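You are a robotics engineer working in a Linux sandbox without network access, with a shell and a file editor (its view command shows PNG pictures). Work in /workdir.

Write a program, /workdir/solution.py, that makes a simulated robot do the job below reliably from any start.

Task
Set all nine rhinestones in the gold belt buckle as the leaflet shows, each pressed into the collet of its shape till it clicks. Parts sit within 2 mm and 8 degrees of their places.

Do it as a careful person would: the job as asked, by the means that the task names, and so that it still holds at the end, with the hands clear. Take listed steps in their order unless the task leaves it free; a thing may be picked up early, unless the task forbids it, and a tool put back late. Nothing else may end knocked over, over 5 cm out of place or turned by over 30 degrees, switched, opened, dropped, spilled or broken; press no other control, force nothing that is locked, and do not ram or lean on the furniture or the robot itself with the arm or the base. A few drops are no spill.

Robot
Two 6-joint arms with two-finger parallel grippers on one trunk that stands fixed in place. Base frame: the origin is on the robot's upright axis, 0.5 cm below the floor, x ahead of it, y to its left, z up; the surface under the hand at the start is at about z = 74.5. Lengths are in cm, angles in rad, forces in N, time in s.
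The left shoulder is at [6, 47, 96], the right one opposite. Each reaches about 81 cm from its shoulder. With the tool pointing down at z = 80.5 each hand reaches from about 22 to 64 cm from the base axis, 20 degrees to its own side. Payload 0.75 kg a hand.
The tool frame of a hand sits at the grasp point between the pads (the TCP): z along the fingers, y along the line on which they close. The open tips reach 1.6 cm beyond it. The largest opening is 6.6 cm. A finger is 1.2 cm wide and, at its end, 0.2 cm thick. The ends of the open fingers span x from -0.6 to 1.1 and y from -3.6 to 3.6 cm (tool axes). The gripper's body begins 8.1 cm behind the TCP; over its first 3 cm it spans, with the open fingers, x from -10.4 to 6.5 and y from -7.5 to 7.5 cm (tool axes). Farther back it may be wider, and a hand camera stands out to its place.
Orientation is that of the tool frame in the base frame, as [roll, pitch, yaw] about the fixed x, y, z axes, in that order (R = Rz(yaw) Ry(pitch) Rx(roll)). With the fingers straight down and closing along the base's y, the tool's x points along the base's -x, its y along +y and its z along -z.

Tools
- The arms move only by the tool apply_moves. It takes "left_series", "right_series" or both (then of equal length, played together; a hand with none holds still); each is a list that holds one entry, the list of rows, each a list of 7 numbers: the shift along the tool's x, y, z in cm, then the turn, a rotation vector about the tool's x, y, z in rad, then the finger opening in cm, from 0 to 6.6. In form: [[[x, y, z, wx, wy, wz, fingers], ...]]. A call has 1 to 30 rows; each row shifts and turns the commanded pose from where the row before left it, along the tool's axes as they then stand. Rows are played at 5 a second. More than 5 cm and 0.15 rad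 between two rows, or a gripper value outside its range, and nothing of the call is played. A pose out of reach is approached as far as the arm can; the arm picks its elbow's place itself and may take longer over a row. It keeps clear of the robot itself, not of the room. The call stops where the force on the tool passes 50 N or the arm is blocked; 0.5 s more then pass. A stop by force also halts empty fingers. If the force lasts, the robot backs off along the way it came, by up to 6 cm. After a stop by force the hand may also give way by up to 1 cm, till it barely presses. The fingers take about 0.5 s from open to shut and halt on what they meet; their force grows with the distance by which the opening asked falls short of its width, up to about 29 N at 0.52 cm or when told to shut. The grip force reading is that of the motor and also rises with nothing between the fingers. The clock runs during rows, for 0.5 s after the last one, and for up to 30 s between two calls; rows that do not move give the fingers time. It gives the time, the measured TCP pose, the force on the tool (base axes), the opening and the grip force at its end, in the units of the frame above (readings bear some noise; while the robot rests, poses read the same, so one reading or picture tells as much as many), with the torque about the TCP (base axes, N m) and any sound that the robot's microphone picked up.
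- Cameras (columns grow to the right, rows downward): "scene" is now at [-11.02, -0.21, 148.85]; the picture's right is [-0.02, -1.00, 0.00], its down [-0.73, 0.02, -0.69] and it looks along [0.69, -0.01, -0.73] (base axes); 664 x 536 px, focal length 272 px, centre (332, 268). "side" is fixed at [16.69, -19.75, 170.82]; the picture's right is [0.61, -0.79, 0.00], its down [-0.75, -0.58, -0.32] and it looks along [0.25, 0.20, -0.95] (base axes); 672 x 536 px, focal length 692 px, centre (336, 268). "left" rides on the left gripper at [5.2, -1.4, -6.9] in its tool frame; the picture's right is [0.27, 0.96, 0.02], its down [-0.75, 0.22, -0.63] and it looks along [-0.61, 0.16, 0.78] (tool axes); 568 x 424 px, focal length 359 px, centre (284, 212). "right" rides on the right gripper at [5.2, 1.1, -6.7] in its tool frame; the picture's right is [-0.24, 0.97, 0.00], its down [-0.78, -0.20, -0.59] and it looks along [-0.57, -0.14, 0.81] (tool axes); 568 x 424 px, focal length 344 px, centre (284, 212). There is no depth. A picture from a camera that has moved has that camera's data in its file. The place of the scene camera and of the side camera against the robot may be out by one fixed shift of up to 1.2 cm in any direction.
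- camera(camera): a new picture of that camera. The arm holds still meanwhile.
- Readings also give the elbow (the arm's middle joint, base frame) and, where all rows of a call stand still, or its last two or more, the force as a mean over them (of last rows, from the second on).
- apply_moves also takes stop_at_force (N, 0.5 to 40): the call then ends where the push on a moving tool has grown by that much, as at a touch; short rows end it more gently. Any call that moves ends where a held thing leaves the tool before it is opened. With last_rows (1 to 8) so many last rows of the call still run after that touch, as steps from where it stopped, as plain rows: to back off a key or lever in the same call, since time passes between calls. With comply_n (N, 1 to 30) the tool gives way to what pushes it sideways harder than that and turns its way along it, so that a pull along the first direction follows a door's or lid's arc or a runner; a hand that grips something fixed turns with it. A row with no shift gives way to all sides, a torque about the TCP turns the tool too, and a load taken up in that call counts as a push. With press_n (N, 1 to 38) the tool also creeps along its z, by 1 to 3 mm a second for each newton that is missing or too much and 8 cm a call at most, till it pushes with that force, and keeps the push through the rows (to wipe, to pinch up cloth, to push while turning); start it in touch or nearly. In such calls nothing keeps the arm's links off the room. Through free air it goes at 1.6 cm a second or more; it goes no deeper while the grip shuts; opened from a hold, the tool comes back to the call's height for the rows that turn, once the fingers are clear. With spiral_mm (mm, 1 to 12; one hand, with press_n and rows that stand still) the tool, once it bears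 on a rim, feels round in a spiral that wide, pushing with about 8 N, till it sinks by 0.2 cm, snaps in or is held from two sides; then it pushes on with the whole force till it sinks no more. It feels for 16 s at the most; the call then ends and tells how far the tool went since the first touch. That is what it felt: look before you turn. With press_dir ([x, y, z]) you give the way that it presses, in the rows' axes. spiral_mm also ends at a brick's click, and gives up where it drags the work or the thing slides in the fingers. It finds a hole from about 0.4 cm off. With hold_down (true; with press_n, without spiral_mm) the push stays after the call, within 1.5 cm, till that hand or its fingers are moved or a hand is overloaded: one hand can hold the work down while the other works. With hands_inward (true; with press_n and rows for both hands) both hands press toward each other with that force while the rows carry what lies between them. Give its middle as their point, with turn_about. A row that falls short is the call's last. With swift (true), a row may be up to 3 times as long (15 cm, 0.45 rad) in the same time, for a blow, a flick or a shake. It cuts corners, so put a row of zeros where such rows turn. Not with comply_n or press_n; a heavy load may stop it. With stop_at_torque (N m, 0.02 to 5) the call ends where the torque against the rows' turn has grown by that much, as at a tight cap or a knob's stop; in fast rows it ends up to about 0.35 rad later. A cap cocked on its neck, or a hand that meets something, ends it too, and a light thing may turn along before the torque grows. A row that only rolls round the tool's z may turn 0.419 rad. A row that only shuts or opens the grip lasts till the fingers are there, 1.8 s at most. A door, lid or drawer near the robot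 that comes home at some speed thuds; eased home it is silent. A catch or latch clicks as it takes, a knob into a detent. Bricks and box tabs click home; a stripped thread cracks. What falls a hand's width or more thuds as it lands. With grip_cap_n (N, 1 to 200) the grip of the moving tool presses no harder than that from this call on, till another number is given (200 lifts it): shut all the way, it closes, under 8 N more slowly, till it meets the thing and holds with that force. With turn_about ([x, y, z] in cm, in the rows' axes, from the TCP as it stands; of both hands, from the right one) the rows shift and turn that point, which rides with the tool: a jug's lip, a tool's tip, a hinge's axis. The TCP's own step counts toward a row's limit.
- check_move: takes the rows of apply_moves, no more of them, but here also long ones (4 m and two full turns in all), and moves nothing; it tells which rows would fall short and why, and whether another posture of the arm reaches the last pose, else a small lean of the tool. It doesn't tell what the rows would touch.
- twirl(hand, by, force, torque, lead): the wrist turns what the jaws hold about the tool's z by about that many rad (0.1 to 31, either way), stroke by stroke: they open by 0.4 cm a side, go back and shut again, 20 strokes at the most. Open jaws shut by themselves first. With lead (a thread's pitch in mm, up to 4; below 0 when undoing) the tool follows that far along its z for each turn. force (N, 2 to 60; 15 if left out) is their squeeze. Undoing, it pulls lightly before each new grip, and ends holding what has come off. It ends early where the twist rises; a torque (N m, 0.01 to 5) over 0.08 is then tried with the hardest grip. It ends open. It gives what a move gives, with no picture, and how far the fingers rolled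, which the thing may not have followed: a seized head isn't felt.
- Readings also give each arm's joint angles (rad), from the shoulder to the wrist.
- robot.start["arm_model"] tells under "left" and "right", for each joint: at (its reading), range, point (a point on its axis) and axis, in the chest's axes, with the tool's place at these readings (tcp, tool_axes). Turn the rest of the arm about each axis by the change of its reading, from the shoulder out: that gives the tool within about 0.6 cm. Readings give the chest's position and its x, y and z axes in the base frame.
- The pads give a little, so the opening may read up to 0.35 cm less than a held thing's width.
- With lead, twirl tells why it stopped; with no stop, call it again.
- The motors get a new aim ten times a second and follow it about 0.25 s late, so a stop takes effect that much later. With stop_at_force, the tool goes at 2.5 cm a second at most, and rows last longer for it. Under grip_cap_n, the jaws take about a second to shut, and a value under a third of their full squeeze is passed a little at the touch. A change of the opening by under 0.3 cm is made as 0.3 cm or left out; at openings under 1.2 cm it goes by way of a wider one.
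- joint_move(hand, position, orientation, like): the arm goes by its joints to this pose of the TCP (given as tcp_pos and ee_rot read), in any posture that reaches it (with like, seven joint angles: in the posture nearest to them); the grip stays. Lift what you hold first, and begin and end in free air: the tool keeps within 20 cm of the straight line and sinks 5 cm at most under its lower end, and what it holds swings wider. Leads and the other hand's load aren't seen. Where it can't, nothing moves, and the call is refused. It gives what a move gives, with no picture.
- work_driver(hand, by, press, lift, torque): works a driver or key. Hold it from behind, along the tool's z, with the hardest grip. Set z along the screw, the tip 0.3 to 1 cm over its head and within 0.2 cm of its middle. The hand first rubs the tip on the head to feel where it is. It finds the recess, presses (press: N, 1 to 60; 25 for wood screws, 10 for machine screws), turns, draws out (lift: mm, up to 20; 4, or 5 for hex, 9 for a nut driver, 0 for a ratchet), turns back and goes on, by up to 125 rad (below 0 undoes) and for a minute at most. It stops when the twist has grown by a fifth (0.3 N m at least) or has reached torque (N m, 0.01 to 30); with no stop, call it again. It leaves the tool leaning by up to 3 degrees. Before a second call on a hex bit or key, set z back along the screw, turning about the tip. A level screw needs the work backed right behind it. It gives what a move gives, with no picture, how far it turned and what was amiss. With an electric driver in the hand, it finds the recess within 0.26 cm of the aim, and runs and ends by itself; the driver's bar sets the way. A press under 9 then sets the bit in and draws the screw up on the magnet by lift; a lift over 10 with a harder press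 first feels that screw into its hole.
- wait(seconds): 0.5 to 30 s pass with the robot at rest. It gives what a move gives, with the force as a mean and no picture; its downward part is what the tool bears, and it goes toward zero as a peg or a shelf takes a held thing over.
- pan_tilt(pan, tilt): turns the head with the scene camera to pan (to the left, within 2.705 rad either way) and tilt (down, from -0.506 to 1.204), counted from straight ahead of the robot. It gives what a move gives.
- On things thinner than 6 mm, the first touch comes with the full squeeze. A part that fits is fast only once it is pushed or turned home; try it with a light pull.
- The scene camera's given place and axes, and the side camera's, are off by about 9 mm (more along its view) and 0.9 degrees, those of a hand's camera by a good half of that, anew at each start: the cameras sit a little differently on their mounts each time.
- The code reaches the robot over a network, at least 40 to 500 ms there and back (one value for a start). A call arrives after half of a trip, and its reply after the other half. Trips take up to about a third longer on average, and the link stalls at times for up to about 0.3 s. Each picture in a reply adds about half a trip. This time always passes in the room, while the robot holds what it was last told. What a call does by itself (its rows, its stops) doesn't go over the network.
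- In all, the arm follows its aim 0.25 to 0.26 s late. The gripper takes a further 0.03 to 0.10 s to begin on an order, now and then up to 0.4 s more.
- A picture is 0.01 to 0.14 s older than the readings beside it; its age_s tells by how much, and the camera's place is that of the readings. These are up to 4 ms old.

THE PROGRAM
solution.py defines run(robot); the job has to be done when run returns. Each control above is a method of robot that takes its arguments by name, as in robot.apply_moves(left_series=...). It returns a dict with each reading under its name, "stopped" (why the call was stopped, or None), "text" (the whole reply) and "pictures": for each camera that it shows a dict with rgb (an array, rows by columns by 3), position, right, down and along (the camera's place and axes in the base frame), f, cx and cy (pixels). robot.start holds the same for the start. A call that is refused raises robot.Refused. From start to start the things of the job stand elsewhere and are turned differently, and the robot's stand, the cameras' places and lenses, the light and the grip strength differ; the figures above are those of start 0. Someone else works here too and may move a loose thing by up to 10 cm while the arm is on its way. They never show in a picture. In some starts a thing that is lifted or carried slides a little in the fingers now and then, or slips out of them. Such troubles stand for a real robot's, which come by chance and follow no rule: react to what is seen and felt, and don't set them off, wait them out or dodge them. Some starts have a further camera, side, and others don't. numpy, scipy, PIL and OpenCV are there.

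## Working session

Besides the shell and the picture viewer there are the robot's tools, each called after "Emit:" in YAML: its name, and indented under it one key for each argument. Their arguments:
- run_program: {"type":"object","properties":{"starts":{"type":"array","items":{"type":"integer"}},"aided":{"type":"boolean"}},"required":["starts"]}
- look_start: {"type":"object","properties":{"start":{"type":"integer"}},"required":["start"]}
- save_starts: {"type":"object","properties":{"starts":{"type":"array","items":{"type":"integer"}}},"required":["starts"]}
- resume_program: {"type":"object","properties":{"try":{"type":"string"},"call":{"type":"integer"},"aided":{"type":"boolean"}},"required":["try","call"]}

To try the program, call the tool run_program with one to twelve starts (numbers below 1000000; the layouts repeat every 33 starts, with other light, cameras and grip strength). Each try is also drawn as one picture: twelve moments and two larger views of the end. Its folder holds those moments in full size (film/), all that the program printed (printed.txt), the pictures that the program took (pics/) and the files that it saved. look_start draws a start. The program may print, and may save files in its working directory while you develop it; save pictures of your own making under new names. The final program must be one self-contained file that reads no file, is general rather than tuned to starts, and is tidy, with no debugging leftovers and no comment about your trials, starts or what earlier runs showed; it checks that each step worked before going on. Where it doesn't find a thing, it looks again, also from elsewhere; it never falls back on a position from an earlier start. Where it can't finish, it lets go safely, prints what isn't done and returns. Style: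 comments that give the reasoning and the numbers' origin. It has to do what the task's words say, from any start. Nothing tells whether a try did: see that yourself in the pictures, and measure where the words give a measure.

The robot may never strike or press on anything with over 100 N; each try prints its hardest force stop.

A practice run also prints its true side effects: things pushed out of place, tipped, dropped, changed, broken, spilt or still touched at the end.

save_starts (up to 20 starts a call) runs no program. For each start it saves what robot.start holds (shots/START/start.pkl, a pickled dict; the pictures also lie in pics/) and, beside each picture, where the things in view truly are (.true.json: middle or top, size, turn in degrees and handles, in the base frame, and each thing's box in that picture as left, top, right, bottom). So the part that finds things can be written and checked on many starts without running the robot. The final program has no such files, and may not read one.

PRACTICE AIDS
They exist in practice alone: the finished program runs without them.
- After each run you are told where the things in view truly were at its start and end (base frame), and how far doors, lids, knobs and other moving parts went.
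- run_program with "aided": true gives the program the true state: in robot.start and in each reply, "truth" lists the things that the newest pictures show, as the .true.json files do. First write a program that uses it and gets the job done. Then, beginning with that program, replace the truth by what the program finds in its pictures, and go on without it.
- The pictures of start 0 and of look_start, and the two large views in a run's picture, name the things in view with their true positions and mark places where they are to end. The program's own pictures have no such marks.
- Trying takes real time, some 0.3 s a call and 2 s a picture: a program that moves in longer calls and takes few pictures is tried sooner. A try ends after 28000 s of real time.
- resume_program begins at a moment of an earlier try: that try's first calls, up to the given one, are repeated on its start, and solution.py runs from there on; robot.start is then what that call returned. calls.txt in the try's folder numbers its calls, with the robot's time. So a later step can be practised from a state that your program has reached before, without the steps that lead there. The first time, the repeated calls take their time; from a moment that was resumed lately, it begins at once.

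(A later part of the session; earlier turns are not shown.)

```bash
cd /workdir && cat src/80_job.py
```

```text
# ---------------------------------------------------------------------------
# The job
# ---------------------------------------------------------------------------

DOWN = np.array([0.0, 0.0, -1.0])


class Job:
    def __init__(self, robot):
        self.robot = robot
        self.arms = [Arm(robot, side) for side in SHOULDER]
        self.bench = None

    # ----- getting about

    def travel(self, arm, tool, opening):
        corners = route(self.bench, arm, tool, max(arm.opening, opening)) if self.bench else [arm.solve(tool)]
        if opening > arm.grip:  # the fingers open only once they are clear
            arm.through(corners[:1])
        arm.grip = opening
        arm.through(corners)

    def park(self, arm):
        """Takes a hand high up in front of its shoulder, out of the view and the other's way."""
        if not arm.parked:
            self.travel(arm, shift(30, 0.9 * SHOULDER[arm.side][1], 105) @ pointing(np.pi, 0), arm.grip)
            arm.reset_aim()
            arm.parked = True

    def go(self, arm, tool, opening):
        for other in self.arms:
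            if other is not arm:
                self.park(other)
        arm.parked = False
        self.travel(arm, tool, opening)

    def nearest_arm(self, point):
        return min(self.arms, key=lambda arm: apart(point, SHOULDER[arm.side]) + 3 * arm.parked)

    def photograph(self, arm):
        picture = arm.photograph()
        for stone in self.bench.filled.values():
            picture.hide(carry(stone.pose, 1.05 * self.bench.scale * stone.kind.corners))
        return picture

    def look_at(self, arm, point, distance, slant=0.0, off=DOWN, stone=None):
        """A picture of point, looking as nearly as can be at the angle slant to the direction off."""
        def cost(tool, q, direction):
            return (8 * abs(np.arccos(direction @ off * 0.9999) - slant) + 0.5 * np.linalg.norm(q - arm.joints)
                    + (stone.staleness(tool) if stone else 0))

        for tool in viewpoints(self.bench, arm, point, distance, cost, stone):
            if stone:
                stone.tried.append(tool)
            self.go(arm, tool, OPEN)
            return self.photograph(arm)
        raise Setback("there is no view of the place")

    # ----- finding the buckle, and the arms' errors

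    def find_bench(self):
        for arm in self.arms:
            self.park(arm)
        for pan, tilt in ((0, 0.9), (0.3, 0.8), (-0.3, 0.8), (0, 1.05)):
            self.robot.pan_tilt(pan=pan, tilt=tilt)
            data = self.robot.camera(camera="scene")["pictures"]["scene"]
            picture = Picture(data, colour_cast(data["rgb"]))
            buckle = spot_buckle(picture, 74.0 + FACE_HEIGHT)  # a rough table height; the hands measure it later
            if buckle is not None:
                self.bench = Bench(buckle, spot_leaflet(picture, buckle))
                log("bench", buckle[:3, 3], self.bench.leaflet[:3, 3], np.degrees(yaw_of(self.bench.leaflet)))  #DEV
                return
        raise Setback("the buckle isn't to be seen")

    def locate_buckle(self, picture):
        """The buckle's pose in a picture that shows all of it; None if it can't be measured."""
        bench = self.bench
        for guess in (bench.buckle, spot_buckle(picture, bench.centre[2])):
            if guess is not None:
                guess = lock_on_buckle(picture, guess, bench.scale)
                pose = fit_buckle(picture, guess, bench.scale, [1] * 3 + [0.1] * 3, 40)
                if pose is not None:
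                    return pose
        return None

    def view_buckle(self, arm, views):
        """Takes a picture of the buckle, and calibrates anew if it could be measured."""
        bench = self.bench
        picture = arm.photograph()
        pose = self.locate_buckle(picture)
        if pose is not None:
            seen = inverse(picture.pose) @ pose
            seen[:3, 3] /= bench.scale
            views.append((arm, arm.joints, seen))
            bench.buckle, bench.scale = calibrate(self.arms, views, bench.buckle)

    def measure_arms(self):
        """Views the buckle with each hand from ten postures, each as unlike the others as can be."""
        bench, views, tried = self.bench, [], []

        def cost(_, q, direction):
            novelty = min((np.linalg.norm((q - other) * [1, 1, 1, 1, 1, 0.5]) for other in tried), default=0)
            shows_walls = 0.45 < np.arccos(direction @ DOWN) < 0.95
            return 0.08 * np.linalg.norm(q - arm.joints) - novelty + 10 * (not shows_walls or abs(q[3]) > 1.5)

        for arm in sorted(self.arms, key=lambda arm: -apart(bench.centre, SHOULDER[arm.side])):
            tried.clear()
            # The first view is from far off: till then the hand may be 3 cm from where it is read.
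            for distance in [21] + [15, 18] * 8:
                tool = next(viewpoints(bench, arm, bench.centre, distance, cost), None)
                if tool is not None:
                    tried.append(arm.solve(tool))
                    self.go(arm, tool, OPEN)
                    self.view_buckle(arm, views)
                if sum(view[0] is arm for view in views) == 10:
                    break
            log("arm", arm.side, np.degrees(arm.offsets), arm.mount[:3, 3])  #DEV
            if sum(view[0] is arm for view in views) < 4:
                raise Setback(f"the {arm.side} camera couldn't measure the buckle")

    def refit_buckle(self, picture):
        """Mends the buckle's place from a near picture, as it has 2 mm of play in its block. Tells if it could."""
        bench = self.bench
        pose = fit_buckle(picture, bench.buckle, bench.scale, [0.15, 0.15, 0.05, 0.005, 0.005, 0.015], 14)
        log("  refit", pose if pose is None else as_vector(inverse(bench.buckle) @ pose))  #DEV
        return bench.move_buckle(pose)

    def confirm_buckle(self, picture):
        bench = self.bench
        if not self.refit_buckle(picture) and not oval_shows(picture, bench.buckle, bench.scale):
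            bench.lost = True
            raise Setback("the buckle isn't where it was")

    def view_whole(self):
        """A picture of the whole buckle, in which its place was measured anew."""
        bench = self.bench
        for distance, slant in ((15, 0.5), (14, 0.1), (22, 0.3)):
            picture = self.look_at(self.nearest_arm(bench.centre), bench.centre + MIDDLE, distance, slant)
            pose = self.locate_buckle(picture)
            log("inspect", pose if pose is None else as_vector(inverse(bench.buckle) @ pose))  #DEV
            if bench.move_buckle(pose):
                return picture
        risen = pose is not None and pose[2, 3] > bench.centre[2] + 0.45
        bench.lost |= risen or not oval_shows(picture, bench.buckle, bench.scale)
        if bench.lost:
            raise Setback("the buckle doesn't show in its block")
        return picture

    # ----- finding the stones

    def note_stones(self, picture):
        """Adds to the loose stones whatever has a stone's colour and about its size."""
        bench = self.bench
        for kind in KINDS:
            for pixels in blobs(picture, kind, bench.centre[2]):
                point = picture.on_level(pixels.mean(0), bench.centre[2] + MIDDLE[2])
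                if not bench.on_block(point):
                    point = picture.on_level(pixels.mean(0), bench.table + 0.9)  # between table and board
                size = len(pixels) / picture.pixels_per_cm(point) ** 2 / kind.area
                solid = len(pixels) > 0.7 * cv2.contourArea(cv2.convexHull(pixels))
                drawn = bench.behind_page(picture.pose[:3, 3], point)
                if size < 0.45 or not solid or drawn or apart(point, bench.centre) > 46:
                    continue
                if not any(stone.kind is kind and apart(stone.middle, point) < 1.5 for stone in bench.loose):
                    bench.loose.append(Stone(kind, point))
                    log("noted", kind.name, point, size)  #DEV

    def search(self, point, slant=0.0):
        """Notes the stones round a point of the table; the picture covers 40 by 20 cm."""
        point = np.array([max(point[0], 30), point[1], self.bench.table + 3.5])
        self.note_stones(self.look_at(self.nearest_arm(point), point, 24, slant))

    def survey(self, rows=(26, 9, -9, -26), slant=0.0):
        """Looks over the table round the buckle, along rows that far to its side."""
        side = 1 if self.arms[1].parked else -1
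        for row, y in enumerate(rows):
            for x in (-15, -1, 11)[::(-1) ** row]:
                attempt(self.search, self.bench.centre + [x, side * y, 0], slant)

    def sight(self, picture, stone, within):
        """The picture and the outline of the patch of a stone's colour that is
        nearest to where it should show; None if there is none within that many cm."""
        bench = self.bench
        if stone.middle[2] < bench.centre[2] and not bench.on_block(stone.middle):
            picture.hide(carry(bench.buckle, at_height(mirrored(*BLOCK * bench.scale), 0)))
        scale = picture.pixels_per_cm(stone.middle)
        expected = picture.project(stone.middle)
        found = [(np.linalg.norm(pixels.mean(0) - expected) / scale, pixels)
                 for pixels in blobs(picture, stone.kind, stone.middle[2])
                 if len(pixels) > 0.3 * stone.kind.area * scale ** 2]
        off, pixels = min(found, key=lambda patch: patch[0], default=(np.inf, None))
        outline = outline_of(picture, pixels) if off < within else []
        dev_sight(picture, stone, outline)  #DEV
        return (picture, outline) if len(outline) >= 12 else None

    def measure_stone(self, arm, stone):
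        """Finds how a loose stone lies, from above and from the side."""
        bench, name = self.bench, stone.kind.name
        picture = self.look_at(arm, stone.middle, 14, stone=stone)
        above = self.sight(picture, stone, 3.0)
        if not above:
            bench.loose.remove(stone)
            self.search(stone.middle)
            raise Setback(f"the {name} stone isn't where it was")
        pixel = above[1].mean(0)
        stone.pose = shift(*picture.on_level(pixel, stone.middle[2]) - stone.middle) @ stone.pose
        # Its neighbours' places matter to the grip, so they are taken anew from this near picture.
        bench.loose = [other for other in bench.loose
                       if other is stone or other.doubts or apart(other.middle, stone.middle) > 4.5]
        self.note_stones(picture)
        slant = 0.75 if bench.on_block(stone.middle) else 1.0  # on the buckle, its neighbours would hide it
        aside = self.sight(self.look_at(arm, stone.middle, 14, slant, picture.rays(pixel), stone), stone, 3.0)
        if not aside:
            raise Setback(f"the {name} stone doesn't show from the side")
        if bench.on_block(stone.middle):
            self.confirm_buckle(aside[0])
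        stone.place, pose = self.collet_under(stone, [above, aside])
        if stone.place is None:
            pose, misfit = fit_lying_stone(stone.kind, bench.scale, [above, aside])
            dev_fit(self, "measure", stone.kind, pose, [above, aside], misfit)  #DEV
            if misfit > (1.8 if bench.on_block(stone.middle) else 1.2):  # off the gold, stones fit to half a pixel
                stone.doubts += 1
                raise Setback(f"what looked like a {name} stone shows another shape")
        stone.pose, stone.measured, stone.genuine = pose, True, True
        bench.note_boards(picture, stone)
        if bench.boards: log("boards", [((b[:3, 3] - stone.middle) @ b[:3, 0] - 2, np.degrees(yaw_of(b))) for b, _ in bench.boards])  #DEV
        bench.loose = [other for other in bench.loose if other is stone or apart(other.middle, stone.middle) > 1.1]

    def collet_under(self, stone, sights):
        """The place of the free collet in which a stone lies, and the stone's pose; else two Nones.
        Mirrored gold blurs its outline and feigns tilts, so it is only asked if it could lie flat there."""
        bench = self.bench
        for place in bench.free_places(stone.kind):
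            seat = bench.collet(place) @ shift(z=PROUD)
            if apart(crossing(sights), seat[:3, 3]) < 0.7:
                pose, misfit = fit_stone(stone.kind, bench.scale, sights, seat, [0.15] * 3 + [0, 0, 0.1], slack=1.0)
                x, y, z, _, _, turn = as_vector(inverse(seat) @ pose)
                dev_fit(self, "seated", stone.kind, pose, sights, misfit)  #DEV
                log("in collet", x, y, z, turn, misfit)  #DEV
                fits = misfit < 1.6 and np.hypot(x, y) < 0.27 and z < 0.4 and (abs(turn) < 0.2 or stone.kind.round)
                if fits or stone.stuck:
                    return place, pose
        return None, None

    # ----- moving a stone

    def take(self, arm, stone, grip):
        """Shuts the fingers on a loose stone. Gives the tool's goal there."""
        bench, goal = self.bench, grip.tool
        stone.tried += [goal, goal @ about(2, np.pi)]
        self.go(arm, arm.over(goal, HOVER), grip.opening)
        arm.settle(shift(z=1.4) @ goal, 0.1, 0.15)
        # A last look, unless the block or a finger is in the way: someone may have moved it.
        picture = self.photograph(arm)
        if (bench.in_sight(picture.pose[:3, 3], stone.middle, stone)
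                and not sample(picture.hidden, picture.project([stone.middle]), 0).any()):
            sight = self.sight(picture, stone, 0.8)
            if not sight:
                raise Setback(f"the {stone.kind.name} stone isn't under the fingers")
            pose, misfit = fit_stone(stone.kind, bench.scale, [sight], stone.pose, [0.1, 0.1, 0.02, 0, 0, 0.02])
            dev_fit(self, "before", stone.kind, pose, [sight], misfit)  #DEV
            if misfit < 1.2:
                goal, stone.pose = pose @ inverse(stone.pose) @ goal, pose
        trim = arm.trim
        arm.approach(goal, 0.1, 0.08, 3)
        arm.trim = trim  # down here the fingers may have rubbed on something
        if arm.miss(goal)[2] > max(0.2, grip.depth - 0.5):
            stone.barred.append(goal[:3, 1])
            arm.lift(goal)
            raise Setback("a finger met something beside the stone")
        arm.set_grip(0.0)
        log("gripped", arm.opening, grip.width, grip.depth, arm.miss(goal), arm.force, arm.joints)  #DEV
        try:
            if not arm.holding or arm.opening > grip.width + 0.25:
                raise Setback("the fingers didn't shut on the stone alone")
            if any(apart(stone.middle, bench.collet(place)[:3, 3]) < 1 for place in stone.kind.places):
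                self.try_pull(arm, stone, goal)
        except Setback:
            arm.set_grip(grip.opening)
            arm.lift(goal)
            raise
        return goal

    def try_pull(self, arm, stone, goal):
        """Raises a stone from a collet by 0.4 cm, and feels and looks if the buckle stays: a stuck
        stone would take it out of its block, which is 0.65 cm deep. Such a one is lowered again."""
        arm.ease_up(goal, 0.4)
        log("  pulled", arm.miss(goal), arm.force, arm.opening)  #DEV
        # Rising, the joints' friction reads as a load of 1.4 to 2.1 N; the buckle adds about 1.6 N.
        if arm.force[2] < -2.45 or not self.refit_buckle(self.photograph(arm)):
            stone.stuck, stone.presses = True, 0
            arm.descend(goal, [0.3, 0.0])
            raise Setback(f"the {stone.kind.name} stone sticks in its collet")

    def move(self, arm, stone, grip, deliver):
        """Takes a stone, has deliver(held) bring it down somewhere, and lets go. held is its pose
        in the tool's axes; deliver gives it back mended. If that fails, the stone is put back."""
        origin = self.take(arm, stone, grip)
        held = inverse(arm.tool) @ stone.pose
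        held[1, 3] -= carry(held, MIDDLE)[1]  # the fingers centre it
        self.bench.loose.remove(stone)
        try:
            arm.lift(origin)
            self.check_hold(arm)
            held = deliver(held)
            stone.tried, stone.barred, stone.presses = [], [], 0
        except Setback:
            self.put_back(arm, origin)
            raise
        finally:
            if arm.holding:
                stone.pose = arm.tool @ held
                arm.set_grip(arm.opening + grip.opening - grip.width)
            else:  # it fell: it is to be sought under the hand
                x, y, _ = tip = carry(arm.tool, TIP)
                stone.pose = shift(x, y, self.bench.centre[2] if self.bench.on_block(tip) else self.bench.table)
            stone.measured = False
            self.bench.loose.append(stone)
        arm.lift(arm.tool)

    @staticmethod
    def check_hold(arm):
        if not arm.holding:
            raise Setback("the stone slipped out of the fingers")

    def lower(self, arm, goal):
        self.go(arm, arm.over(goal, HOVER), 0.0)
        self.check_hold(arm)
        arm.land(goal, 0.8, 0.3)

    def put_back(self, arm, origin):
        try:
            self.check_hold(arm)
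            self.lower(arm, origin)
        except Setback:
            if arm.holding:
                arm.put_down(self.bench.table)

    def measure_held(self, arm, stone, held, picture):
        """The held stone's pose in the tool's axes: it may have slid or turned between the pads."""
        stone.pose = arm.tool @ held
        sight = self.sight(picture, stone, 1.5)
        if not sight:
            return held
        # One picture hardly tells depth and tilt, so these are left free only where less doesn't fit.
        gripped, best = stone.pose, np.inf
        for spread, good in (([0.2, 0.05, 0.03, 0.01, 0.02, 0.02], 1.0), ([0.3, 0.05, 0.3, 0.01, 0.02, 0.02], 1.5),
                             ([0.3, 0.05, 0.3, 0.02, 0.2, 0.1], 0.0)):
            pose, misfit = fit_stone(stone.kind, self.bench.scale, [sight], gripped, spread, axes=arm.tool[:3, :3])
            dev_fit(self, "held", stone.kind, pose, [sight], misfit)  #DEV
            if misfit < 0.55 * best:
                stone.pose, best = pose, misfit
            if best < good:
                break
        log("  moved in hand", as_vector(inverse(gripped) @ stone.pose))  #DEV
        return inverse(arm.tool) @ stone.pose

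    def insert(self, arm, stone, grip, place, turn):
        """Brings a stone into the mouth of a collet; let go, it finds its way down to rest."""
        bench = self.bench

        def goal(held):
            return bench.collet(place) @ about(2, turn) @ shift(z=PROUD) @ inverse(held)

        def deliver(held):
            self.go(arm, arm.over(goal(held), HOVER), 0.0)
            self.check_hold(arm)
            arm.settle(shift(z=1.0) @ goal(held), 0.1, 0.15)
            picture = self.photograph(arm)
            held = self.measure_held(arm, stone, held, picture)
            self.confirm_buckle(picture)
            if strain(bench, arm, goal(held), arm.opening, stone) > 12:
                raise Setback("the stone has turned too far in the fingers")
            arm.land(goal(held), 0.35, 0.05)
            log("landed", arm.miss(goal(held)), arm.force)  #DEV
            dev_truth(self, arm, stone, bench.collet(place))  #DEV
            return held

        arm.clicked = False
        try:
            self.move(arm, stone, grip, deliver)
        finally:
            self.note_click(arm, stone, place)

    def relay(self, arm, stone, grip, turn, spot):
        """Lays a stone down at spot, with the tool turned so."""
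        def deliver(held):
            placed = carry(turn @ held, stone.kind.corners * self.bench.scale)
            fingers = carry(turn, np.r_[finger(arm.opening, 1), finger(arm.opening, -1)])
            lowest = min(placed[:, 2].min(), fingers[:, 2].min() - 0.2)
            self.lower(arm, shift(*spot - [*placed.mean(0)[:2], lowest]) @ turn)
            return held

        self.move(arm, stone, grip, deliver)
        stone.relays += 1

    # ----- pressing a stone home

    def note_click(self, arm, stone, place):
        if arm.clicked and stone in self.bench.loose:
            stone.pose, stone.measured = self.bench.collet(place), True
            self.bench.loose.remove(stone)
            self.bench.filled[place] = stone
            log("CLICK", stone.kind.name, place)  #DEV

    def press(self, stone, place):
        """Presses on the very middle of a stone's top: 3 mm off it, the stone cants and jams."""
        bench = self.bench
        cost, arm, turn = plan_pressing(bench, self.arms, stone)
        log("pressing", arm.side, cost, np.degrees(np.pi - tilt_of(turn)))  #DEV
        if cost > HOPELESS:
            raise Setback(f"the {stone.kind.name} stone can't be pressed")
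        corner = low_corner(turn, 0.1)

        def goal():
            top = carry(bench.collet(place), [0, 0, PROUD + STONE_HEIGHT * bench.scale])
            return shift(*top) @ turn @ shift(*-corner)

        arm.clicked = stone.stuck = False
        stone.presses += 1
        stone.tried.append(goal())
        self.go(arm, arm.over(goal(), HOVER), 0.0)
        arm.settle(shift(z=1.2) @ goal(), 0.15, 0.2)
        self.confirm_buckle(self.photograph(arm))
        try:
            arm.land(goal(), 0.35, 0.05)
            arm.press(goal(), corner)
        finally:  # a click counts even where the arm stops by force with it
            self.note_click(arm, stone, place)
        arm.lift(goal())
        dev_truth(self, arm, stone, bench.collet(place))  #DEV
        if place not in bench.filled:
            raise Setback(f"the {stone.kind.name} stone didn't click")

    def inspect(self):
        """Looks at the whole buckle. A collet that shows its bare floor counts as
        free again; a stone that may have been heard to come loose is pressed anew."""
        bench, picture = self.bench, self.view_whole()
        pops = [arm.pops.pop() for arm in self.arms for _ in list(arm.pops)]
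        for place, stone in list(bench.filled.items()):
            pixels = picture.project(stone.middle + at_height(0.3 * circle(20), 0.0))
            gold = sample(picture.gold(), pixels, 0).sum()
            own = sample(picture.coloured(*stone.kind.colour), pixels, 0).sum()
            log("  shows", stone.kind.name, place, gold, own)  #DEV
            if gold > own + 5:
                del bench.filled[place]
            elif any(apart(pop, stone.middle) < 4 for pop in pops):
                self.press(stone, place)

    # ----- the whole

    def advance(self, stone):
        """Takes a loose stone one step on from how it lies now: presses it home,
        or puts it into a collet, or lays it where it can be taken better."""
        bench, arm = self.bench, self.nearest_arm(stone.middle)
        self.measure_stone(arm, stone)
        if stone.place is not None and stone.presses < 3:
            self.press(stone, stone.place)
            return
        if stone.place is None and tilt_of(stone.pose) < 0.1:
            plan = plan_setting(bench, self.arms, stone)
            bearable = 3 + 2 * stone.relays
            if plan[0] < bearable and plan[1] is not arm:  # each arm is most exact by its own camera
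                arm = plan[1]
                self.measure_stone(arm, stone)
                plan = plan_setting(bench, [arm], stone)
            log("direct", plan[0], plan[1].side, plan[3], "lean", np.degrees(np.arcsin(plan[2].tool[2, 0])))  #DEV
            if plan[0] < bearable and tilt_of(stone.pose) < 0.1:
                self.insert(arm, stone, *plan[2:])
                return
        spot = bench.relay_spot(stone)
        plans = [plan_relay(bench, arm, stone, spot) for arm in self.arms]
        cost, arm, grip, turn = min(plans, key=lambda plan: plan[0])
        if cost > HOPELESS:
            raise Setback(f"the {stone.kind.name} stone can't be reached")
        self.relay(arm, stone, grip, turn, spot)

    def set_all(self, kind):
        """Fills a kind's collets, nearest stones first: beads like them lie at the work next door."""
        bench, steps = self.bench, 0
        while bench.free_places(kind) and steps < 24:
            steps += 1
            if bench.lost and not attempt(self.inspect):
                return
            stones = [stone for stone in bench.loose if stone.kind is kind and stone.doubts < 4]
            if not stones or steps % 9 == 0:
                attempt(self.inspect)
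                self.survey((36, 18, 0, -18, -36), 0.15 * (steps % 4))
                for stone in bench.loose:
                    stone.doubts = min(stone.doubts, 2)
                continue
            begun = [stone for stone in stones if stone.genuine and bench.on_block(stone.middle)]
            stone = min(begun or stones, key=lambda stone: apart(stone.middle, bench.centre) + 8 * stone.doubts)
            log("== advance", kind.name, stone.middle, "t", _S["t"])  #DEV
            if not attempt(self.advance, stone):
                stone.doubts += 1
            if stone in bench.filled.values():
                steps = 0

    def work(self):
        if any(attempt(self.find_bench) and attempt(self.measure_arms) for _ in range(3)):
            self.survey()
            for kind in KINDS * 2:  # the second round is for what the first has left
                if self.bench.free_places(kind) and not self.bench.lost:
                    self.set_all(kind)
                    attempt(self.inspect)

    def finish(self):
        for arm in self.arms:
            if not attempt(self.park, arm):
                arm.send(arm.rows_to(shift(z=10) @ arm.aim))
        for kind in KINDS:
            missing = len(self.bench.free_places(kind) if self.bench else kind.places)
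            if missing:
                print(f"Not done: {missing} of the {kind.name} stones")


def attempt(step, *arguments):
    """Runs a step and tells whether it worked. A fit to a useless picture fails inside numpy or OpenCV."""
    try:
        step(*arguments)
    except (Setback, ValueError, cv2.error) as setback:
        print("Setback:", setback)
        if isinstance(setback, ValueError): log(_tb.format_exc())  #DEV
        return False
    return True


def run(robot):
    job = Job(robot)
    try:
        job.work()
    finally:
        job.finish()
```

```bash
cd /workdir && cat src/70_bench.py src/50_stonefit.py
```

```text
# ---------------------------------------------------------------------------
# What is known of the bench, and ways and views that keep clear of it
# ---------------------------------------------------------------------------

HEADINGS = np.radians(np.arange(0, 360, 15))


class Stone:
    def __init__(self, kind, middle):
        self.kind, self.pose = kind, shift(*middle - MIDDLE)
        self.genuine = False  # it has shown a stone's shape, not just its colour
        self.measured = False  # else only its place is known, roughly
        self.place = None  # of the collet in which it lies
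        self.stuck = False  # pulled at, it brought the buckle along
        self.doubts = 0  # grows when it can't be taken or doesn't look like a stone
        self.relays = 0  # how often it was laid down to be taken anew
        self.presses = 0  # how often it was pressed in vain where it lies
        self.tried = []  # the tool poses from which it was viewed, gripped or pressed there
        self.barred = []  # the fingers' closing directions with which one met something there

    @property
    def middle(self):
        return carry(self.pose, MIDDLE)

    def staleness(self, tool):
        """A cost on poses within about 2 cm and 0.4 rad of tried ones, so that tries differ."""
        return sum(2 * np.exp(-(((tool - tried) / [0.6, 0.6, 0.6, 2]) ** 2).sum()) for tried in self.tried)

    def hindrance(self, tool):
        """A cost on closing within about 35 degrees of a barred direction, as at a board's edge."""
        return sum(5 * (tool[:3, 1] @ direction) ** 6 for direction in self.barred)


class Bench:
    def __init__(self, buckle, leaflet):
        self.buckle, self.scale = buckle, 1.0
        self.leaflet = shift(*-buckle[:3, 3]) @ leaflet  # from the buckle: the scene camera's error drops out
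        self.lost = False  # the buckle didn't show at its place
        self.loose = []
        self.filled = {}  # place: the stone that clicked in there
        self.boards = []  # boxes for those beside the stone last measured

    @property
    def centre(self):
        return self.buckle[:3, 3]

    @property
    def table(self):
        return self.centre[2] - FACE_HEIGHT * self.scale

    @property
    def page(self):
        """The pose of the leaflet's face, at the middle of its foot."""
        return shift(*self.centre) @ self.leaflet @ about(0, LEAFLET_SLOPE)

    def behind_page(self, eye, point):
        eye, point = carry(inverse(self.page), [eye, point])
        return point[2] < -0.2 and abs(eye[0] + (point[0] - eye[0]) * eye[2] / (eye[2] - point[2])) < 23

    def collet(self, place):
        return self.buckle @ shift(*np.multiply(place, self.scale))

    def move_buckle(self, pose):
        """Takes a newly measured pose for the buckle's, if there is one and it is level and as high
        as before (a picture tells that to 0.02 rad and 0.07 cm). Tells whether it did."""
        if pose is None or tilt_of(pose) > 0.04 or abs(pose[2, 3] - self.centre[2]) > 0.12:
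            return False
        leaflet = shift(*self.centre) @ self.leaflet
        self.buckle, self.lost = shift(*pose[:2, 3], self.centre[2]) @ about(2, yaw_of(pose)), False
        self.leaflet = shift(*-self.centre) @ leaflet
        for place, stone in self.filled.items():
            stone.pose = self.collet(place)
        return True

    def free_places(self, kind):
        return [place for place in kind.places if place not in self.filled]

    def on_block(self, points, margin=0.0):
        return (np.abs(carry(inverse(self.buckle), points)[..., :2]) < BLOCK * self.scale + margin).all(-1)

    def note_boards(self, picture, stone):
        """Finds the boards within 3 cm of a stone in a picture from above: they are of wood, and
        the table is grey. Each becomes a box that faces the stone from the board's nearest point."""
        step, frame = 0.05, shift(*stone.middle[:2], self.table + BOARD / 2)
        picture.hide(carry(stone.pose, stone.kind.corners * self.scale))
        for pixels in [pixels for kind in KINDS for pixels in blobs(picture, kind, stone.middle[2])]:
            picture.hide_patch(pixels)
        wood = picture.plan(picture.coloured(26, 37, 0.12, levels=6) & ~picture.hidden, frame, (3, 3), step) > 0.5
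        wood &= ~self.on_block(carry(frame, at_height(np.indices(wood.shape).T * step - 3, 0)), 0.3)
        wood = cv2.morphologyEx(wood.astype(np.uint8), cv2.MORPH_OPEN, disc(1))
        self.boards = []
        for contour in cv2.findContours(wood, cv2.RETR_EXTERNAL, cv2.CHAIN_APPROX_NONE)[0]:
            patch = cv2.fillConvexPoly(np.zeros_like(wood), cv2.convexHull(contour), 1)
            points = np.argwhere(patch)[:, ::-1] * step - 3
            # The nearest point lies in the direction in which the whole patch is farthest off.
            distances = (points @ circle(120).T).min(0)
            if np.ptp(points, axis=0).max() > 1.2 and distances.max() > 0.3:
                facing = about(2, np.arctan2(*circle(120)[distances.argmax(), ::-1]))
                self.boards.append((frame @ facing @ shift(distances.max() + 2, 0, BOARD / 2), (2, 3)))

    def gap(self, points, but=None):
        """The least distance of points from the things on the table; below zero inside one.
        Each thing is a box, given by its top face's pose and half sides."""
        boxes = [(self.buckle, BLOCK * self.scale),
                 (self.buckle @ shift(z=WALL / 2), CUTS.max((0, 1))[:2] * self.scale),
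                 (self.page @ shift(0, 15, 1), (23, 16)), *self.boards,
                 (shift(z=85), (20, 100)),  # the robot's own stand
                 (shift(*self.centre + [0, -82, 18]), (40, 30))]  # the bead stems of the work next door
        low, high = points.min(0) - 4, points.max(0) + 4
        for stone in [*self.loose, *self.filled.values()]:
            middle = stone.middle
            if stone is not but and (low < middle).all() and (middle < high).all():
                half = stone.kind.foot.max(0) * self.scale
                boxes.append((shift(*middle + [0, 0, STONE_HEIGHT] - MIDDLE) @ about(2, yaw_of(stone.pose)),
                              half if stone.measured and tilt_of(stone.pose) < 0.3 else half.max()))
        local = np.concatenate([(points - top[:3, 3]) @ top[:3, :3] for top, _ in boxes])
        halves = np.repeat([half * np.ones(2) for _, half in boxes], len(points), axis=0)
        x, y, z = *(np.abs(local[:, :2]) - halves).T, local[:, 2]
        outside = np.sqrt(np.maximum(x, 0) ** 2 + np.maximum(y, 0) ** 2 + np.maximum(z, 0) ** 2)
        return (outside + np.minimum(np.maximum(np.maximum(x, y), z), 0)).min()

    def clearance(self, tool, opening, but=None):
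        """The hand's gap; its body keeps 0.3 cm more. The body also stays over the stones'
        boards and, beyond 28 cm from the buckle, over the beads next door."""
        body = carry(tool, BODY)
        floor = self.table + np.where(apart(body.T, self.centre) < 28, BOARD, 3.2)
        return min(self.gap(carry(tool, np.r_[finger(opening, 1), finger(opening, -1)]), but),
                   min(self.gap(body, but), (body[:, 2] - floor).min()) - 0.3)

    def in_sight(self, eye, point, but=None):
        return self.gap(point + unit(eye - point) * np.arange(1.5, 14.0, 0.4)[:, None], but) > 0.5

    def relay_spot(self, but):
        """The place in front of the block, between the boards, that is farthest from other stones."""
        others = [stone.middle for stone in self.loose if stone is not but]
        spots = carry(self.buckle, [(u, v, -FACE_HEIGHT * self.scale)
                                    for u in (0, -2, 2, -4, 4) for v in (-13, -11, -15)])
        return max(spots, key=lambda spot: min([5] + [apart(spot, other) for other in others]))


def route(bench, arm, goal, opening):
    """Joint angles to go through: up, across and down to the tool pose goal. It goes as low as
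    is clear, so that a stone that slips hasn't far to fall, and back from the leaflet if need be."""
    ends = [arm.joints, arm.solve(goal)]
    if ends[1] is None:
        raise Setback("the place is out of reach")

    def raised(q, level, back):
        tool = arm.tool_at(q)
        moved = arm.solve(shift(-back, 0, max(0, bench.table + level - tool[2, 3])) @ tool)
        return None if moved is None else np.r_[moved[:5], q[5]]

    def clear(q):
        tool = arm.tool_at(q)  # 3.3 cm is over anything loose that hasn't been seen
        return carry(tool, TIP)[2] > bench.table + 3.3 and bench.clearance(tool, opening) > 1.3

    for level, back in sorted(itertools.product((0, 6, 8, 10, 13, 16, 20, 25, 31), (0, 5, 10)), key=sum):
        corners = [raised(ends[0], level, 0), raised(ends[0], level, back),
                   raised(ends[1], level, back), raised(ends[1], level, 0)]
        if min(map(leeway, corners)) > -0.07 and all(
                clear(q) for a, b in zip(corners, corners[1:]) for q in [a, *arm.between(a, b)]):
            return [*corners, ends[1]]
    raise Setback("there is no clear way")


def viewpoints(bench, arm, point, distance, cost, but=None):
    """The tool poses from which the hand's camera sees point over its open fingers, from distance or
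    a little farther, the cheapest first. cost takes the pose, its joint angles and the view's direction."""
    ray = arm.mount[:3, :3] @ unit(np.array([0.0, -0.17, 1.0]))
    views = []
    for angles in itertools.product(HEADINGS, np.arange(-0.75, 0.95, 0.15), np.arange(-0.6, 0.7, 0.3)):
        aimed = shift(*point) @ pointing(*angles)
        for farther in (0, 3, 7):
            tool = aimed @ shift(*-(arm.mount[:3, 3] + (distance + farther) * ray))
            q = arm.solve(tool)
            if leeway(q) > 0.07:
                views.append((cost(tool, q, tool[:3, :3] @ ray) + 0.25 * farther + angles[2] ** 2, tool))
    for _, tool in sorted(views, key=lambda view: view[0]):
        if (carry(tool, finger(OPEN, np.sign(-tool[2, 1])))[:, 2].min() > bench.table + 3.3
                and bench.clearance(tool, OPEN) > 1.5 and bench.in_sight(carry(tool, arm.mount[:3, 3]), point, but)):
            yield tool


# ---------------------------------------------------------------------------
# Choosing grips. Costs weigh risks against each other: about 1 is a small
# one, and from 3 on it is better to lay the stone down and take it anew.
# ---------------------------------------------------------------------------

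HOPELESS = 60  # out of reach, or half a centimetre inside something


def strain(bench, arm, tool, opening, but):
    """The cost of working at a tool pose: it grows within 0.15 rad of a
    joint's end and within 0.6 cm of anything, and steeply beyond."""
    room = leeway(arm.solve(tool))
    if room > -0.05:
        room = min(room, leeway(arm.solve(arm.over(tool, HOVER))) + 0.03)
    if room <= -0.05:
        return 100 - 100 * room
    gap = bench.clearance(tool, opening, but)
    return (np.interp(room, [-0.05, 0, 0.15], [21, 0.9, 0])
            + np.interp(gap, [-2, -0.15, 0, 0.12, 0.25, 0.6], [200, 14, 2.6, 1, 0.3, 0]))


def low_corner(turn, full=0.44):
    """The point of the fingers' end that leads the way down: its lower corner once
    the end slopes by full, else a point between that and its middle."""
    return TIP - [0.475 * np.clip(turn[2, 0] / full, -1, 1), 0, 0]


class Grip:
    """The hand on a stone that lies at pose, turned as pointing() tells. The fingers' ends are
    along from the stone's middle and raised over the ground; open, they have spare room.
    depth tells how far the higher of the two ends reaches down from the stone's top."""

    def __init__(self, bench, kind, pose, heading, lean, roll=0.0, along=0.0, raised=0.25, spare=0.9):
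        turn, level = pointing(heading, lean, roll), about(2, heading)
        corners = carry(level.T @ pose, kind.corners * bench.scale)
        low, high = corners.min(0), corners.max(0)
        self.width = (high[1] - low[1]) / np.cos(roll)
        self.opening = self.width + spare
        x, y, z = (low + high) / 2
        # On the buckle the fingers stay over the collets' walls: shut on one, they would lift it all.
        lowest = max(low[2] + raised, (bench.centre[2] + WALL + 0.17) * bench.on_block(pose[:3, 3]))
        slope = self.width / 2 * abs(np.sin(roll))
        z = max(lowest + slope, z - 0.6)
        self.depth = high[2] - z - slope
        self.tool = shift(*carry(level, [x + along, y, z])) @ turn @ shift(*-low_corner(turn))

    def cost(self, bench, arm, stone):
        return (strain(bench, arm, self.tool, self.opening, stone)
                + stone.staleness(self.tool) + stone.hindrance(self.tool))


def plan_setting(bench, arms, stone):
    """The cheapest way to take a flat-lying stone by two opposite sides and to put it into
    a free collet with the same grip: (cost, arm, grip, the collet's place, the turn in it)."""
    kind, plans = stone.kind, []
    others = [other.middle for other in bench.loose if other.genuine and other is not stone]
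    places = [place for place in bench.free_places(kind)
              if all(apart(other, bench.collet(place)[:3, 3]) > 1.8 for other in others)]
    if not places:
        raise Setback(f"something lies on the {kind.name} stone's collet")

    def taking(arm, angle, lean, turn):
        grip = Grip(bench, kind, stone.pose, yaw_of(stone.pose) + angle + turn + np.pi / 2, lean)
        return grip.cost(bench, arm, stone), turn, grip

    def putting(arm, angle, lean, turn, place):
        pose = bench.collet(place) @ shift(z=PROUD)
        grip = Grip(bench, kind, pose, yaw_of(pose) + angle + turn + np.pi / 2, lean)
        return strain(bench, arm, grip.tool, grip.opening, stone), turn, place

    for arm, (angle, cost, _), lean in itertools.product(arms, kind.faces, np.radians(np.arange(-42, 43, 6))):
        take, taken, grip = min(taking(arm, angle, lean, turn) for turn in kind.turns)
        put, laid, place = min(putting(arm, angle, lean, turn, place) for turn in kind.turns for place in places)
        # Leaning, a finger lies on the stone with only a corner.
        plans.append((take + put + cost + 3 * (lean - 0.1) ** 2, arm, grip, place, laid - taken))
    return min(plans, key=lambda plan: plan[0])


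def plan_relay(bench, arm, stone, spot):
    """The cheapest way to fetch a stone to spot with any grip at all, and to lay it down there
    as nearly on its back as can be: (cost, arm, grip, the tool's turn for laying it down)."""
    kind = stone.kind
    turns, laying = [], []
    for heading, lean, roll in itertools.product(HEADINGS, np.arange(-0.75, 0.8, 0.125), (-0.25, 0, 0.25)):
        turns.append(pointing(heading, lean, roll))
        tool = shift(*spot + [0, 0, 0.2]) @ turns[-1] @ shift(*-low_corner(turns[-1]))
        laying.append(strain(bench, arm, tool, 3.5, stone) + lean ** 2 + 10 * roll ** 2)
    upward, laying = np.array(turns)[:, 2, :3], np.array(laying)
    sides = [(about(2, angle + turn)[:3, 0], *rest) for angle, *rest in kind.faces for turn in kind.turns]
    sides.append((np.array([0.0, 0.0, 1.0]), 0.5, 0.5))  # top and back

    def rated(x):
        _, lean, roll, along, raised, spare = x
        grip = Grip(bench, kind, stone.pose, *x)
        held = grip.tool[:3, :3].T @ stone.pose[:3, :3]
        # Let go, a stone falls on its back from 35 degrees of tilt, and on its face from 105.
        costs = laying + np.interp(np.degrees(np.arccos(np.clip(upward @ held[:, 2], -1, 1))),
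                                   [0, 22, 40, 95, 115], [0, 0.7, 12, 13, 25])
        skew = min(cost + 3 * (np.arccos(min(abs(held[1] @ normal), 1)) / askew) ** 2 for normal, cost, askew in sides)
        hold = lean ** 2 + 10 * roll ** 2 + 10 * along ** 2 + 6 * (raised - 0.1) ** 2 + 6 * (spare - 0.9) ** 2
        # The top 0.4 cm of a stone slope: a finger that reaches no deeper shoots it away.
        shallow = 50 * max(0.0, 0.6 - grip.depth) ** 2
        return grip.cost(bench, arm, stone) + skew + hold + shallow + costs.min(), arm, grip, turns[costs.argmin()]

    def total(x):
        return rated(x)[0]

    grid = itertools.product(HEADINGS, np.arange(-0.8, 0.9, 0.16), np.arange(-0.6, 0.7, 0.3), [0], [0.15], [0.8])
    bounds = [(-1, 7), (-0.95, 0.95), (-0.75, 0.75), (-0.5, 0.5), (0.05, 0.6), (0.45, 0.9)]
    steps = np.r_[np.zeros((1, 6)), 0.08 * np.eye(6)]
    found = [minimize(total, x, method="Nelder-Mead", bounds=bounds,
                      options={"initial_simplex": x + steps, "maxfev": 400}).x for x in sorted(grid, key=total)[:4]]
    log("relay", arm.side, [(round(total(x), 1), x.round(2)) for x in found])  #DEV
    return rated(min(found, key=total))


def plan_pressing(bench, arms, stone):
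    """The cheapest (cost, arm, tool's turn) to press on a stone's top with the shut fingers. They
    lean, so that it is known which corner bears, and the shoulder keeps 0.1 rad to wind up."""
    top, plans = stone.middle + [0, 0, STONE_HEIGHT] - MIDDLE, []
    for arm, heading, lean in itertools.product(arms, HEADINGS, np.arange(0.25, 0.8, 0.08)):
        turn = pointing(heading, lean)
        tool = shift(*top) @ turn @ shift(*-low_corner(turn, 0.1))
        cost = strain(bench, arm, tool, 0.0, stone) + stone.staleness(tool) + 3 * lean ** 2
        plans.append((cost + 30 * max(0.0, arm.solve(tool)[1] - 1.1) if cost < 100 else cost, arm, turn))
    return min(plans, key=lambda plan: plan[0])


# ---------------------------------------------------------------------------
# A stone's pose from its outline
# ---------------------------------------------------------------------------


def patches(mask):
    """The pixels of each patch of a mask. Highlights split a stone's colour, so two pixels' gaps are bridged."""
    count, labels, boxes, _ = cv2.connectedComponentsWithStats(cv2.dilate(mask, disc(1)))
    for label in range(1, count):
        x, y, width, height, area = boxes[label]
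        if area > 60:
            box = np.s_[y:y + height, x:x + width]
            yield (np.argwhere((labels[box] == label) & (mask[box] > 0))[:, ::-1] + [x, y]).astype(np.int32)


def blobs(picture, kind, level):
    """The pixels of each patch of a kind's colour that is no larger than such a stone at about that level.
    A larger one may be a stone run together with reddish wood; it is parted by stricter bounds on the colour."""
    hue, within, least = kind.colour
    # Next to gold, the facets that mirror it take on a hue between the stone's and its own.
    tinged = picture.coloured(*kind.tinge, 0.2, levels=6) & cv2.dilate(cv2.erode(picture.gold(), disc(1)), disc(11))
    unparted, found = 1 - picture.hidden, []
    for strictness in (0.0, 0.06, 0.12, 0.18):
        mask = picture.coloured(hue, within * (1 - 2 * strictness), least + strictness) & unparted
        mask = cv2.morphologyEx(mask, cv2.MORPH_OPEN, np.ones((2, 2)))
        if not strictness:
            mask |= cv2.morphologyEx(tinged & unparted & cv2.dilate(mask, disc(9)), cv2.MORPH_OPEN, disc(1))
        unparted = np.zeros_like(mask)
        for pixels in patches(mask):
            distance = np.linalg.norm(picture.on_level(pixels.mean(0), level) - picture.pose[:3, 3])
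            if pdist(picture.rays(cv2.convexHull(pixels)[:, 0])).max() * distance > 1.25 * kind.span:
                unparted[pixels[:, 1], pixels[:, 0]] = 1
            elif kind.saturation[0] < np.percentile(sample(picture.saturation, pixels, 0), 75) < kind.saturation[1]:
                found.append(pixels)
    return found


def outline_of(picture, pixels):
    """Sub-pixel points on a patch's rim, leaving out what borders on something hidden."""
    hull = cv2.convexHull(pixels)[:, 0].astype(float)
    hull = np.r_[hull, hull[:1]]
    run = np.r_[0, np.cumsum(np.linalg.norm(np.diff(hull, axis=0), axis=1))]
    steps = np.linspace(0, run[-1], 72, endpoint=False)
    points = np.c_[np.interp(steps, run, hull[:, 0]), np.interp(steps, run, hull[:, 1])]
    normals = unit(np.roll(points, -2, 0) - np.roll(points, 2, 0))[:, ::-1] * [1, -1]
    # The colour mask is good to two pixels; the edge is where the colour changes fastest.
    offsets = np.arange(-3.0, 3.01, 0.125)
    line = points[:, None] + normals[:, None] * offsets[:, None]
    colour = np.dstack([sample(picture.rgb[..., c], line) for c in range(3)])
    change = colour[:, 12:] - colour[:, :-12]
    # Facets differ in brightness and the rim in colour, so brightness counts less.
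    strength = np.linalg.norm(change - 0.7 * change.mean(2, keepdims=True), axis=2)
    best = strength.argmax(1)
    points = points + normals * offsets[6:-6][best, None]
    clear = sample(1.0 - picture.hidden, points + 2 * normals) > 0.99
    return points[clear & (best > 0) & (best < strength.shape[1] - 1) & (strength.max(1) > 5)]


def outline_errors(corners, picture, outline):
    """How far (pixels) each outline point lies outside the picture of a convex body."""
    hull = picture.project(corners)
    hull = hull[cv2.convexHull(hull.astype(np.float32), returnPoints=False)[:, 0]]
    normals = unit(np.roll(hull, -1, 0) - hull)[:, ::-1] * [1, -1]
    return (outline @ normals.T - (hull * normals).sum(1)).max(1)


def plain_corners(kind, pose, picture):
    """The corners of those faces that show their colour. A face that the camera
    grazes within 16 degrees mirrors the table and may or may not be seen."""
    eye = carry(inverse(pose), picture.pose[:3, 3])
    facing = (unit(eye - kind.corners[kind.hull.simplices].mean(1)) * kind.hull.equations[:, :3]).sum(1)
    return np.unique(kind.hull.simplices[facing > 0.28])


def fit_stone(kind, scale, sights, guess, spread, slack=0.0, axes=np.eye(3)):
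    """The pose at which a stone shows the outlines of sights [(picture, outline)], and
    the mean misfit in pixels. spread tells how far it may be from guess: three shifts
    and three turns about its middle, along axes. Each picture may be slack pixels off."""
    middle = shift(*carry(guess, MIDDLE))
    middle[:3, :3] = axes
    corners = kind.corners * scale

    def pose_at(x):
        return middle @ as_pose(x[:6] * spread) @ inverse(middle) @ guess

    def misses(x, plain):
        placed, off = carry(pose_at(x), corners), []
        for (picture, outline), sure, slip in zip(sights, plain, x[6:].reshape(-1, 2) * slack):
            outer = outline_errors(placed, picture, outline + slip)
            inner = outline_errors(placed[sure], picture, outline + slip)
            off.append(np.maximum(outer, 0) + np.minimum(inner, 0))
        return np.concatenate(off)

    def errors(x, plain):
        # Beyond half a pixel, a point is more and more likely a facet's edge.
        return np.r_[1.2 * tamed(misses(x, plain), 0.5), x]

    x = np.zeros(6 + 2 * len(sights))
    for _ in range(2):
        plain = [plain_corners(kind, pose_at(x), picture) for picture, _ in sights]
        x = least_squares(errors, x, args=(plain,), max_nfev=15, ftol=1e-3).x
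    return pose_at(x), np.minimum(np.abs(misses(x, plain)), 3).mean()


def crossing(sights):
    """The point nearest to the rays through the middles of the outlines."""
    across = [np.eye(3) - np.outer(ray, ray) for ray in (p.rays(o.mean(0)) for p, o in sights)]
    return np.linalg.solve(sum(across), sum(a @ p.pose[:3, 3] for a, (p, _) in zip(across, sights)))


def fit_lying_stone(kind, scale, sights):
    """A loose stone's pose and misfit. It is taken to lie flat on its back unless another
    attitude fits clearly better: leaning by more than a collet will right, on a side, face down."""
    middle = shift(*crossing(sights))

    def rough(pose):
        placed = carry(pose, kind.corners * scale)
        return sum(np.abs(outline_errors(placed, *sight)).mean() for sight in sights)

    def best_of(attitudes, tries, tilt):
        poses = [middle @ about(2, yaw) @ attitude @ shift(*-MIDDLE)
                 for attitude in attitudes for yaw in np.arange(0, 2 * np.pi, 0.27)]
        fits = [fit_stone(kind, scale, sights, pose, [0.5, 0.5, 0.5, tilt, tilt, 0.3], slack=1.0)
                for pose in sorted(poses, key=rough)[:tries]]
        return min(fits, key=lambda fit: fit[1])

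    flat = best_of([np.eye(4)], 2, 0.0)
    sides = [about(1, np.pi / 2) @ about(2, angle) for angle in (0, np.pi / 2)]
    other = min(best_of([np.eye(4)], 1, 0.3), best_of(sides, 4, 0.2), best_of([about(0, np.pi)], 1, 0.1),
                key=lambda fit: fit[1])
    log("lying", kind.name, flat[1], other[1], np.degrees(tilt_of(other[0])))  #DEV
    return other if other[1] < 0.7 * flat[1] - 0.05 and tilt_of(other[0]) > 0.22 else (flat[0], min(flat[1], other[1]))
```

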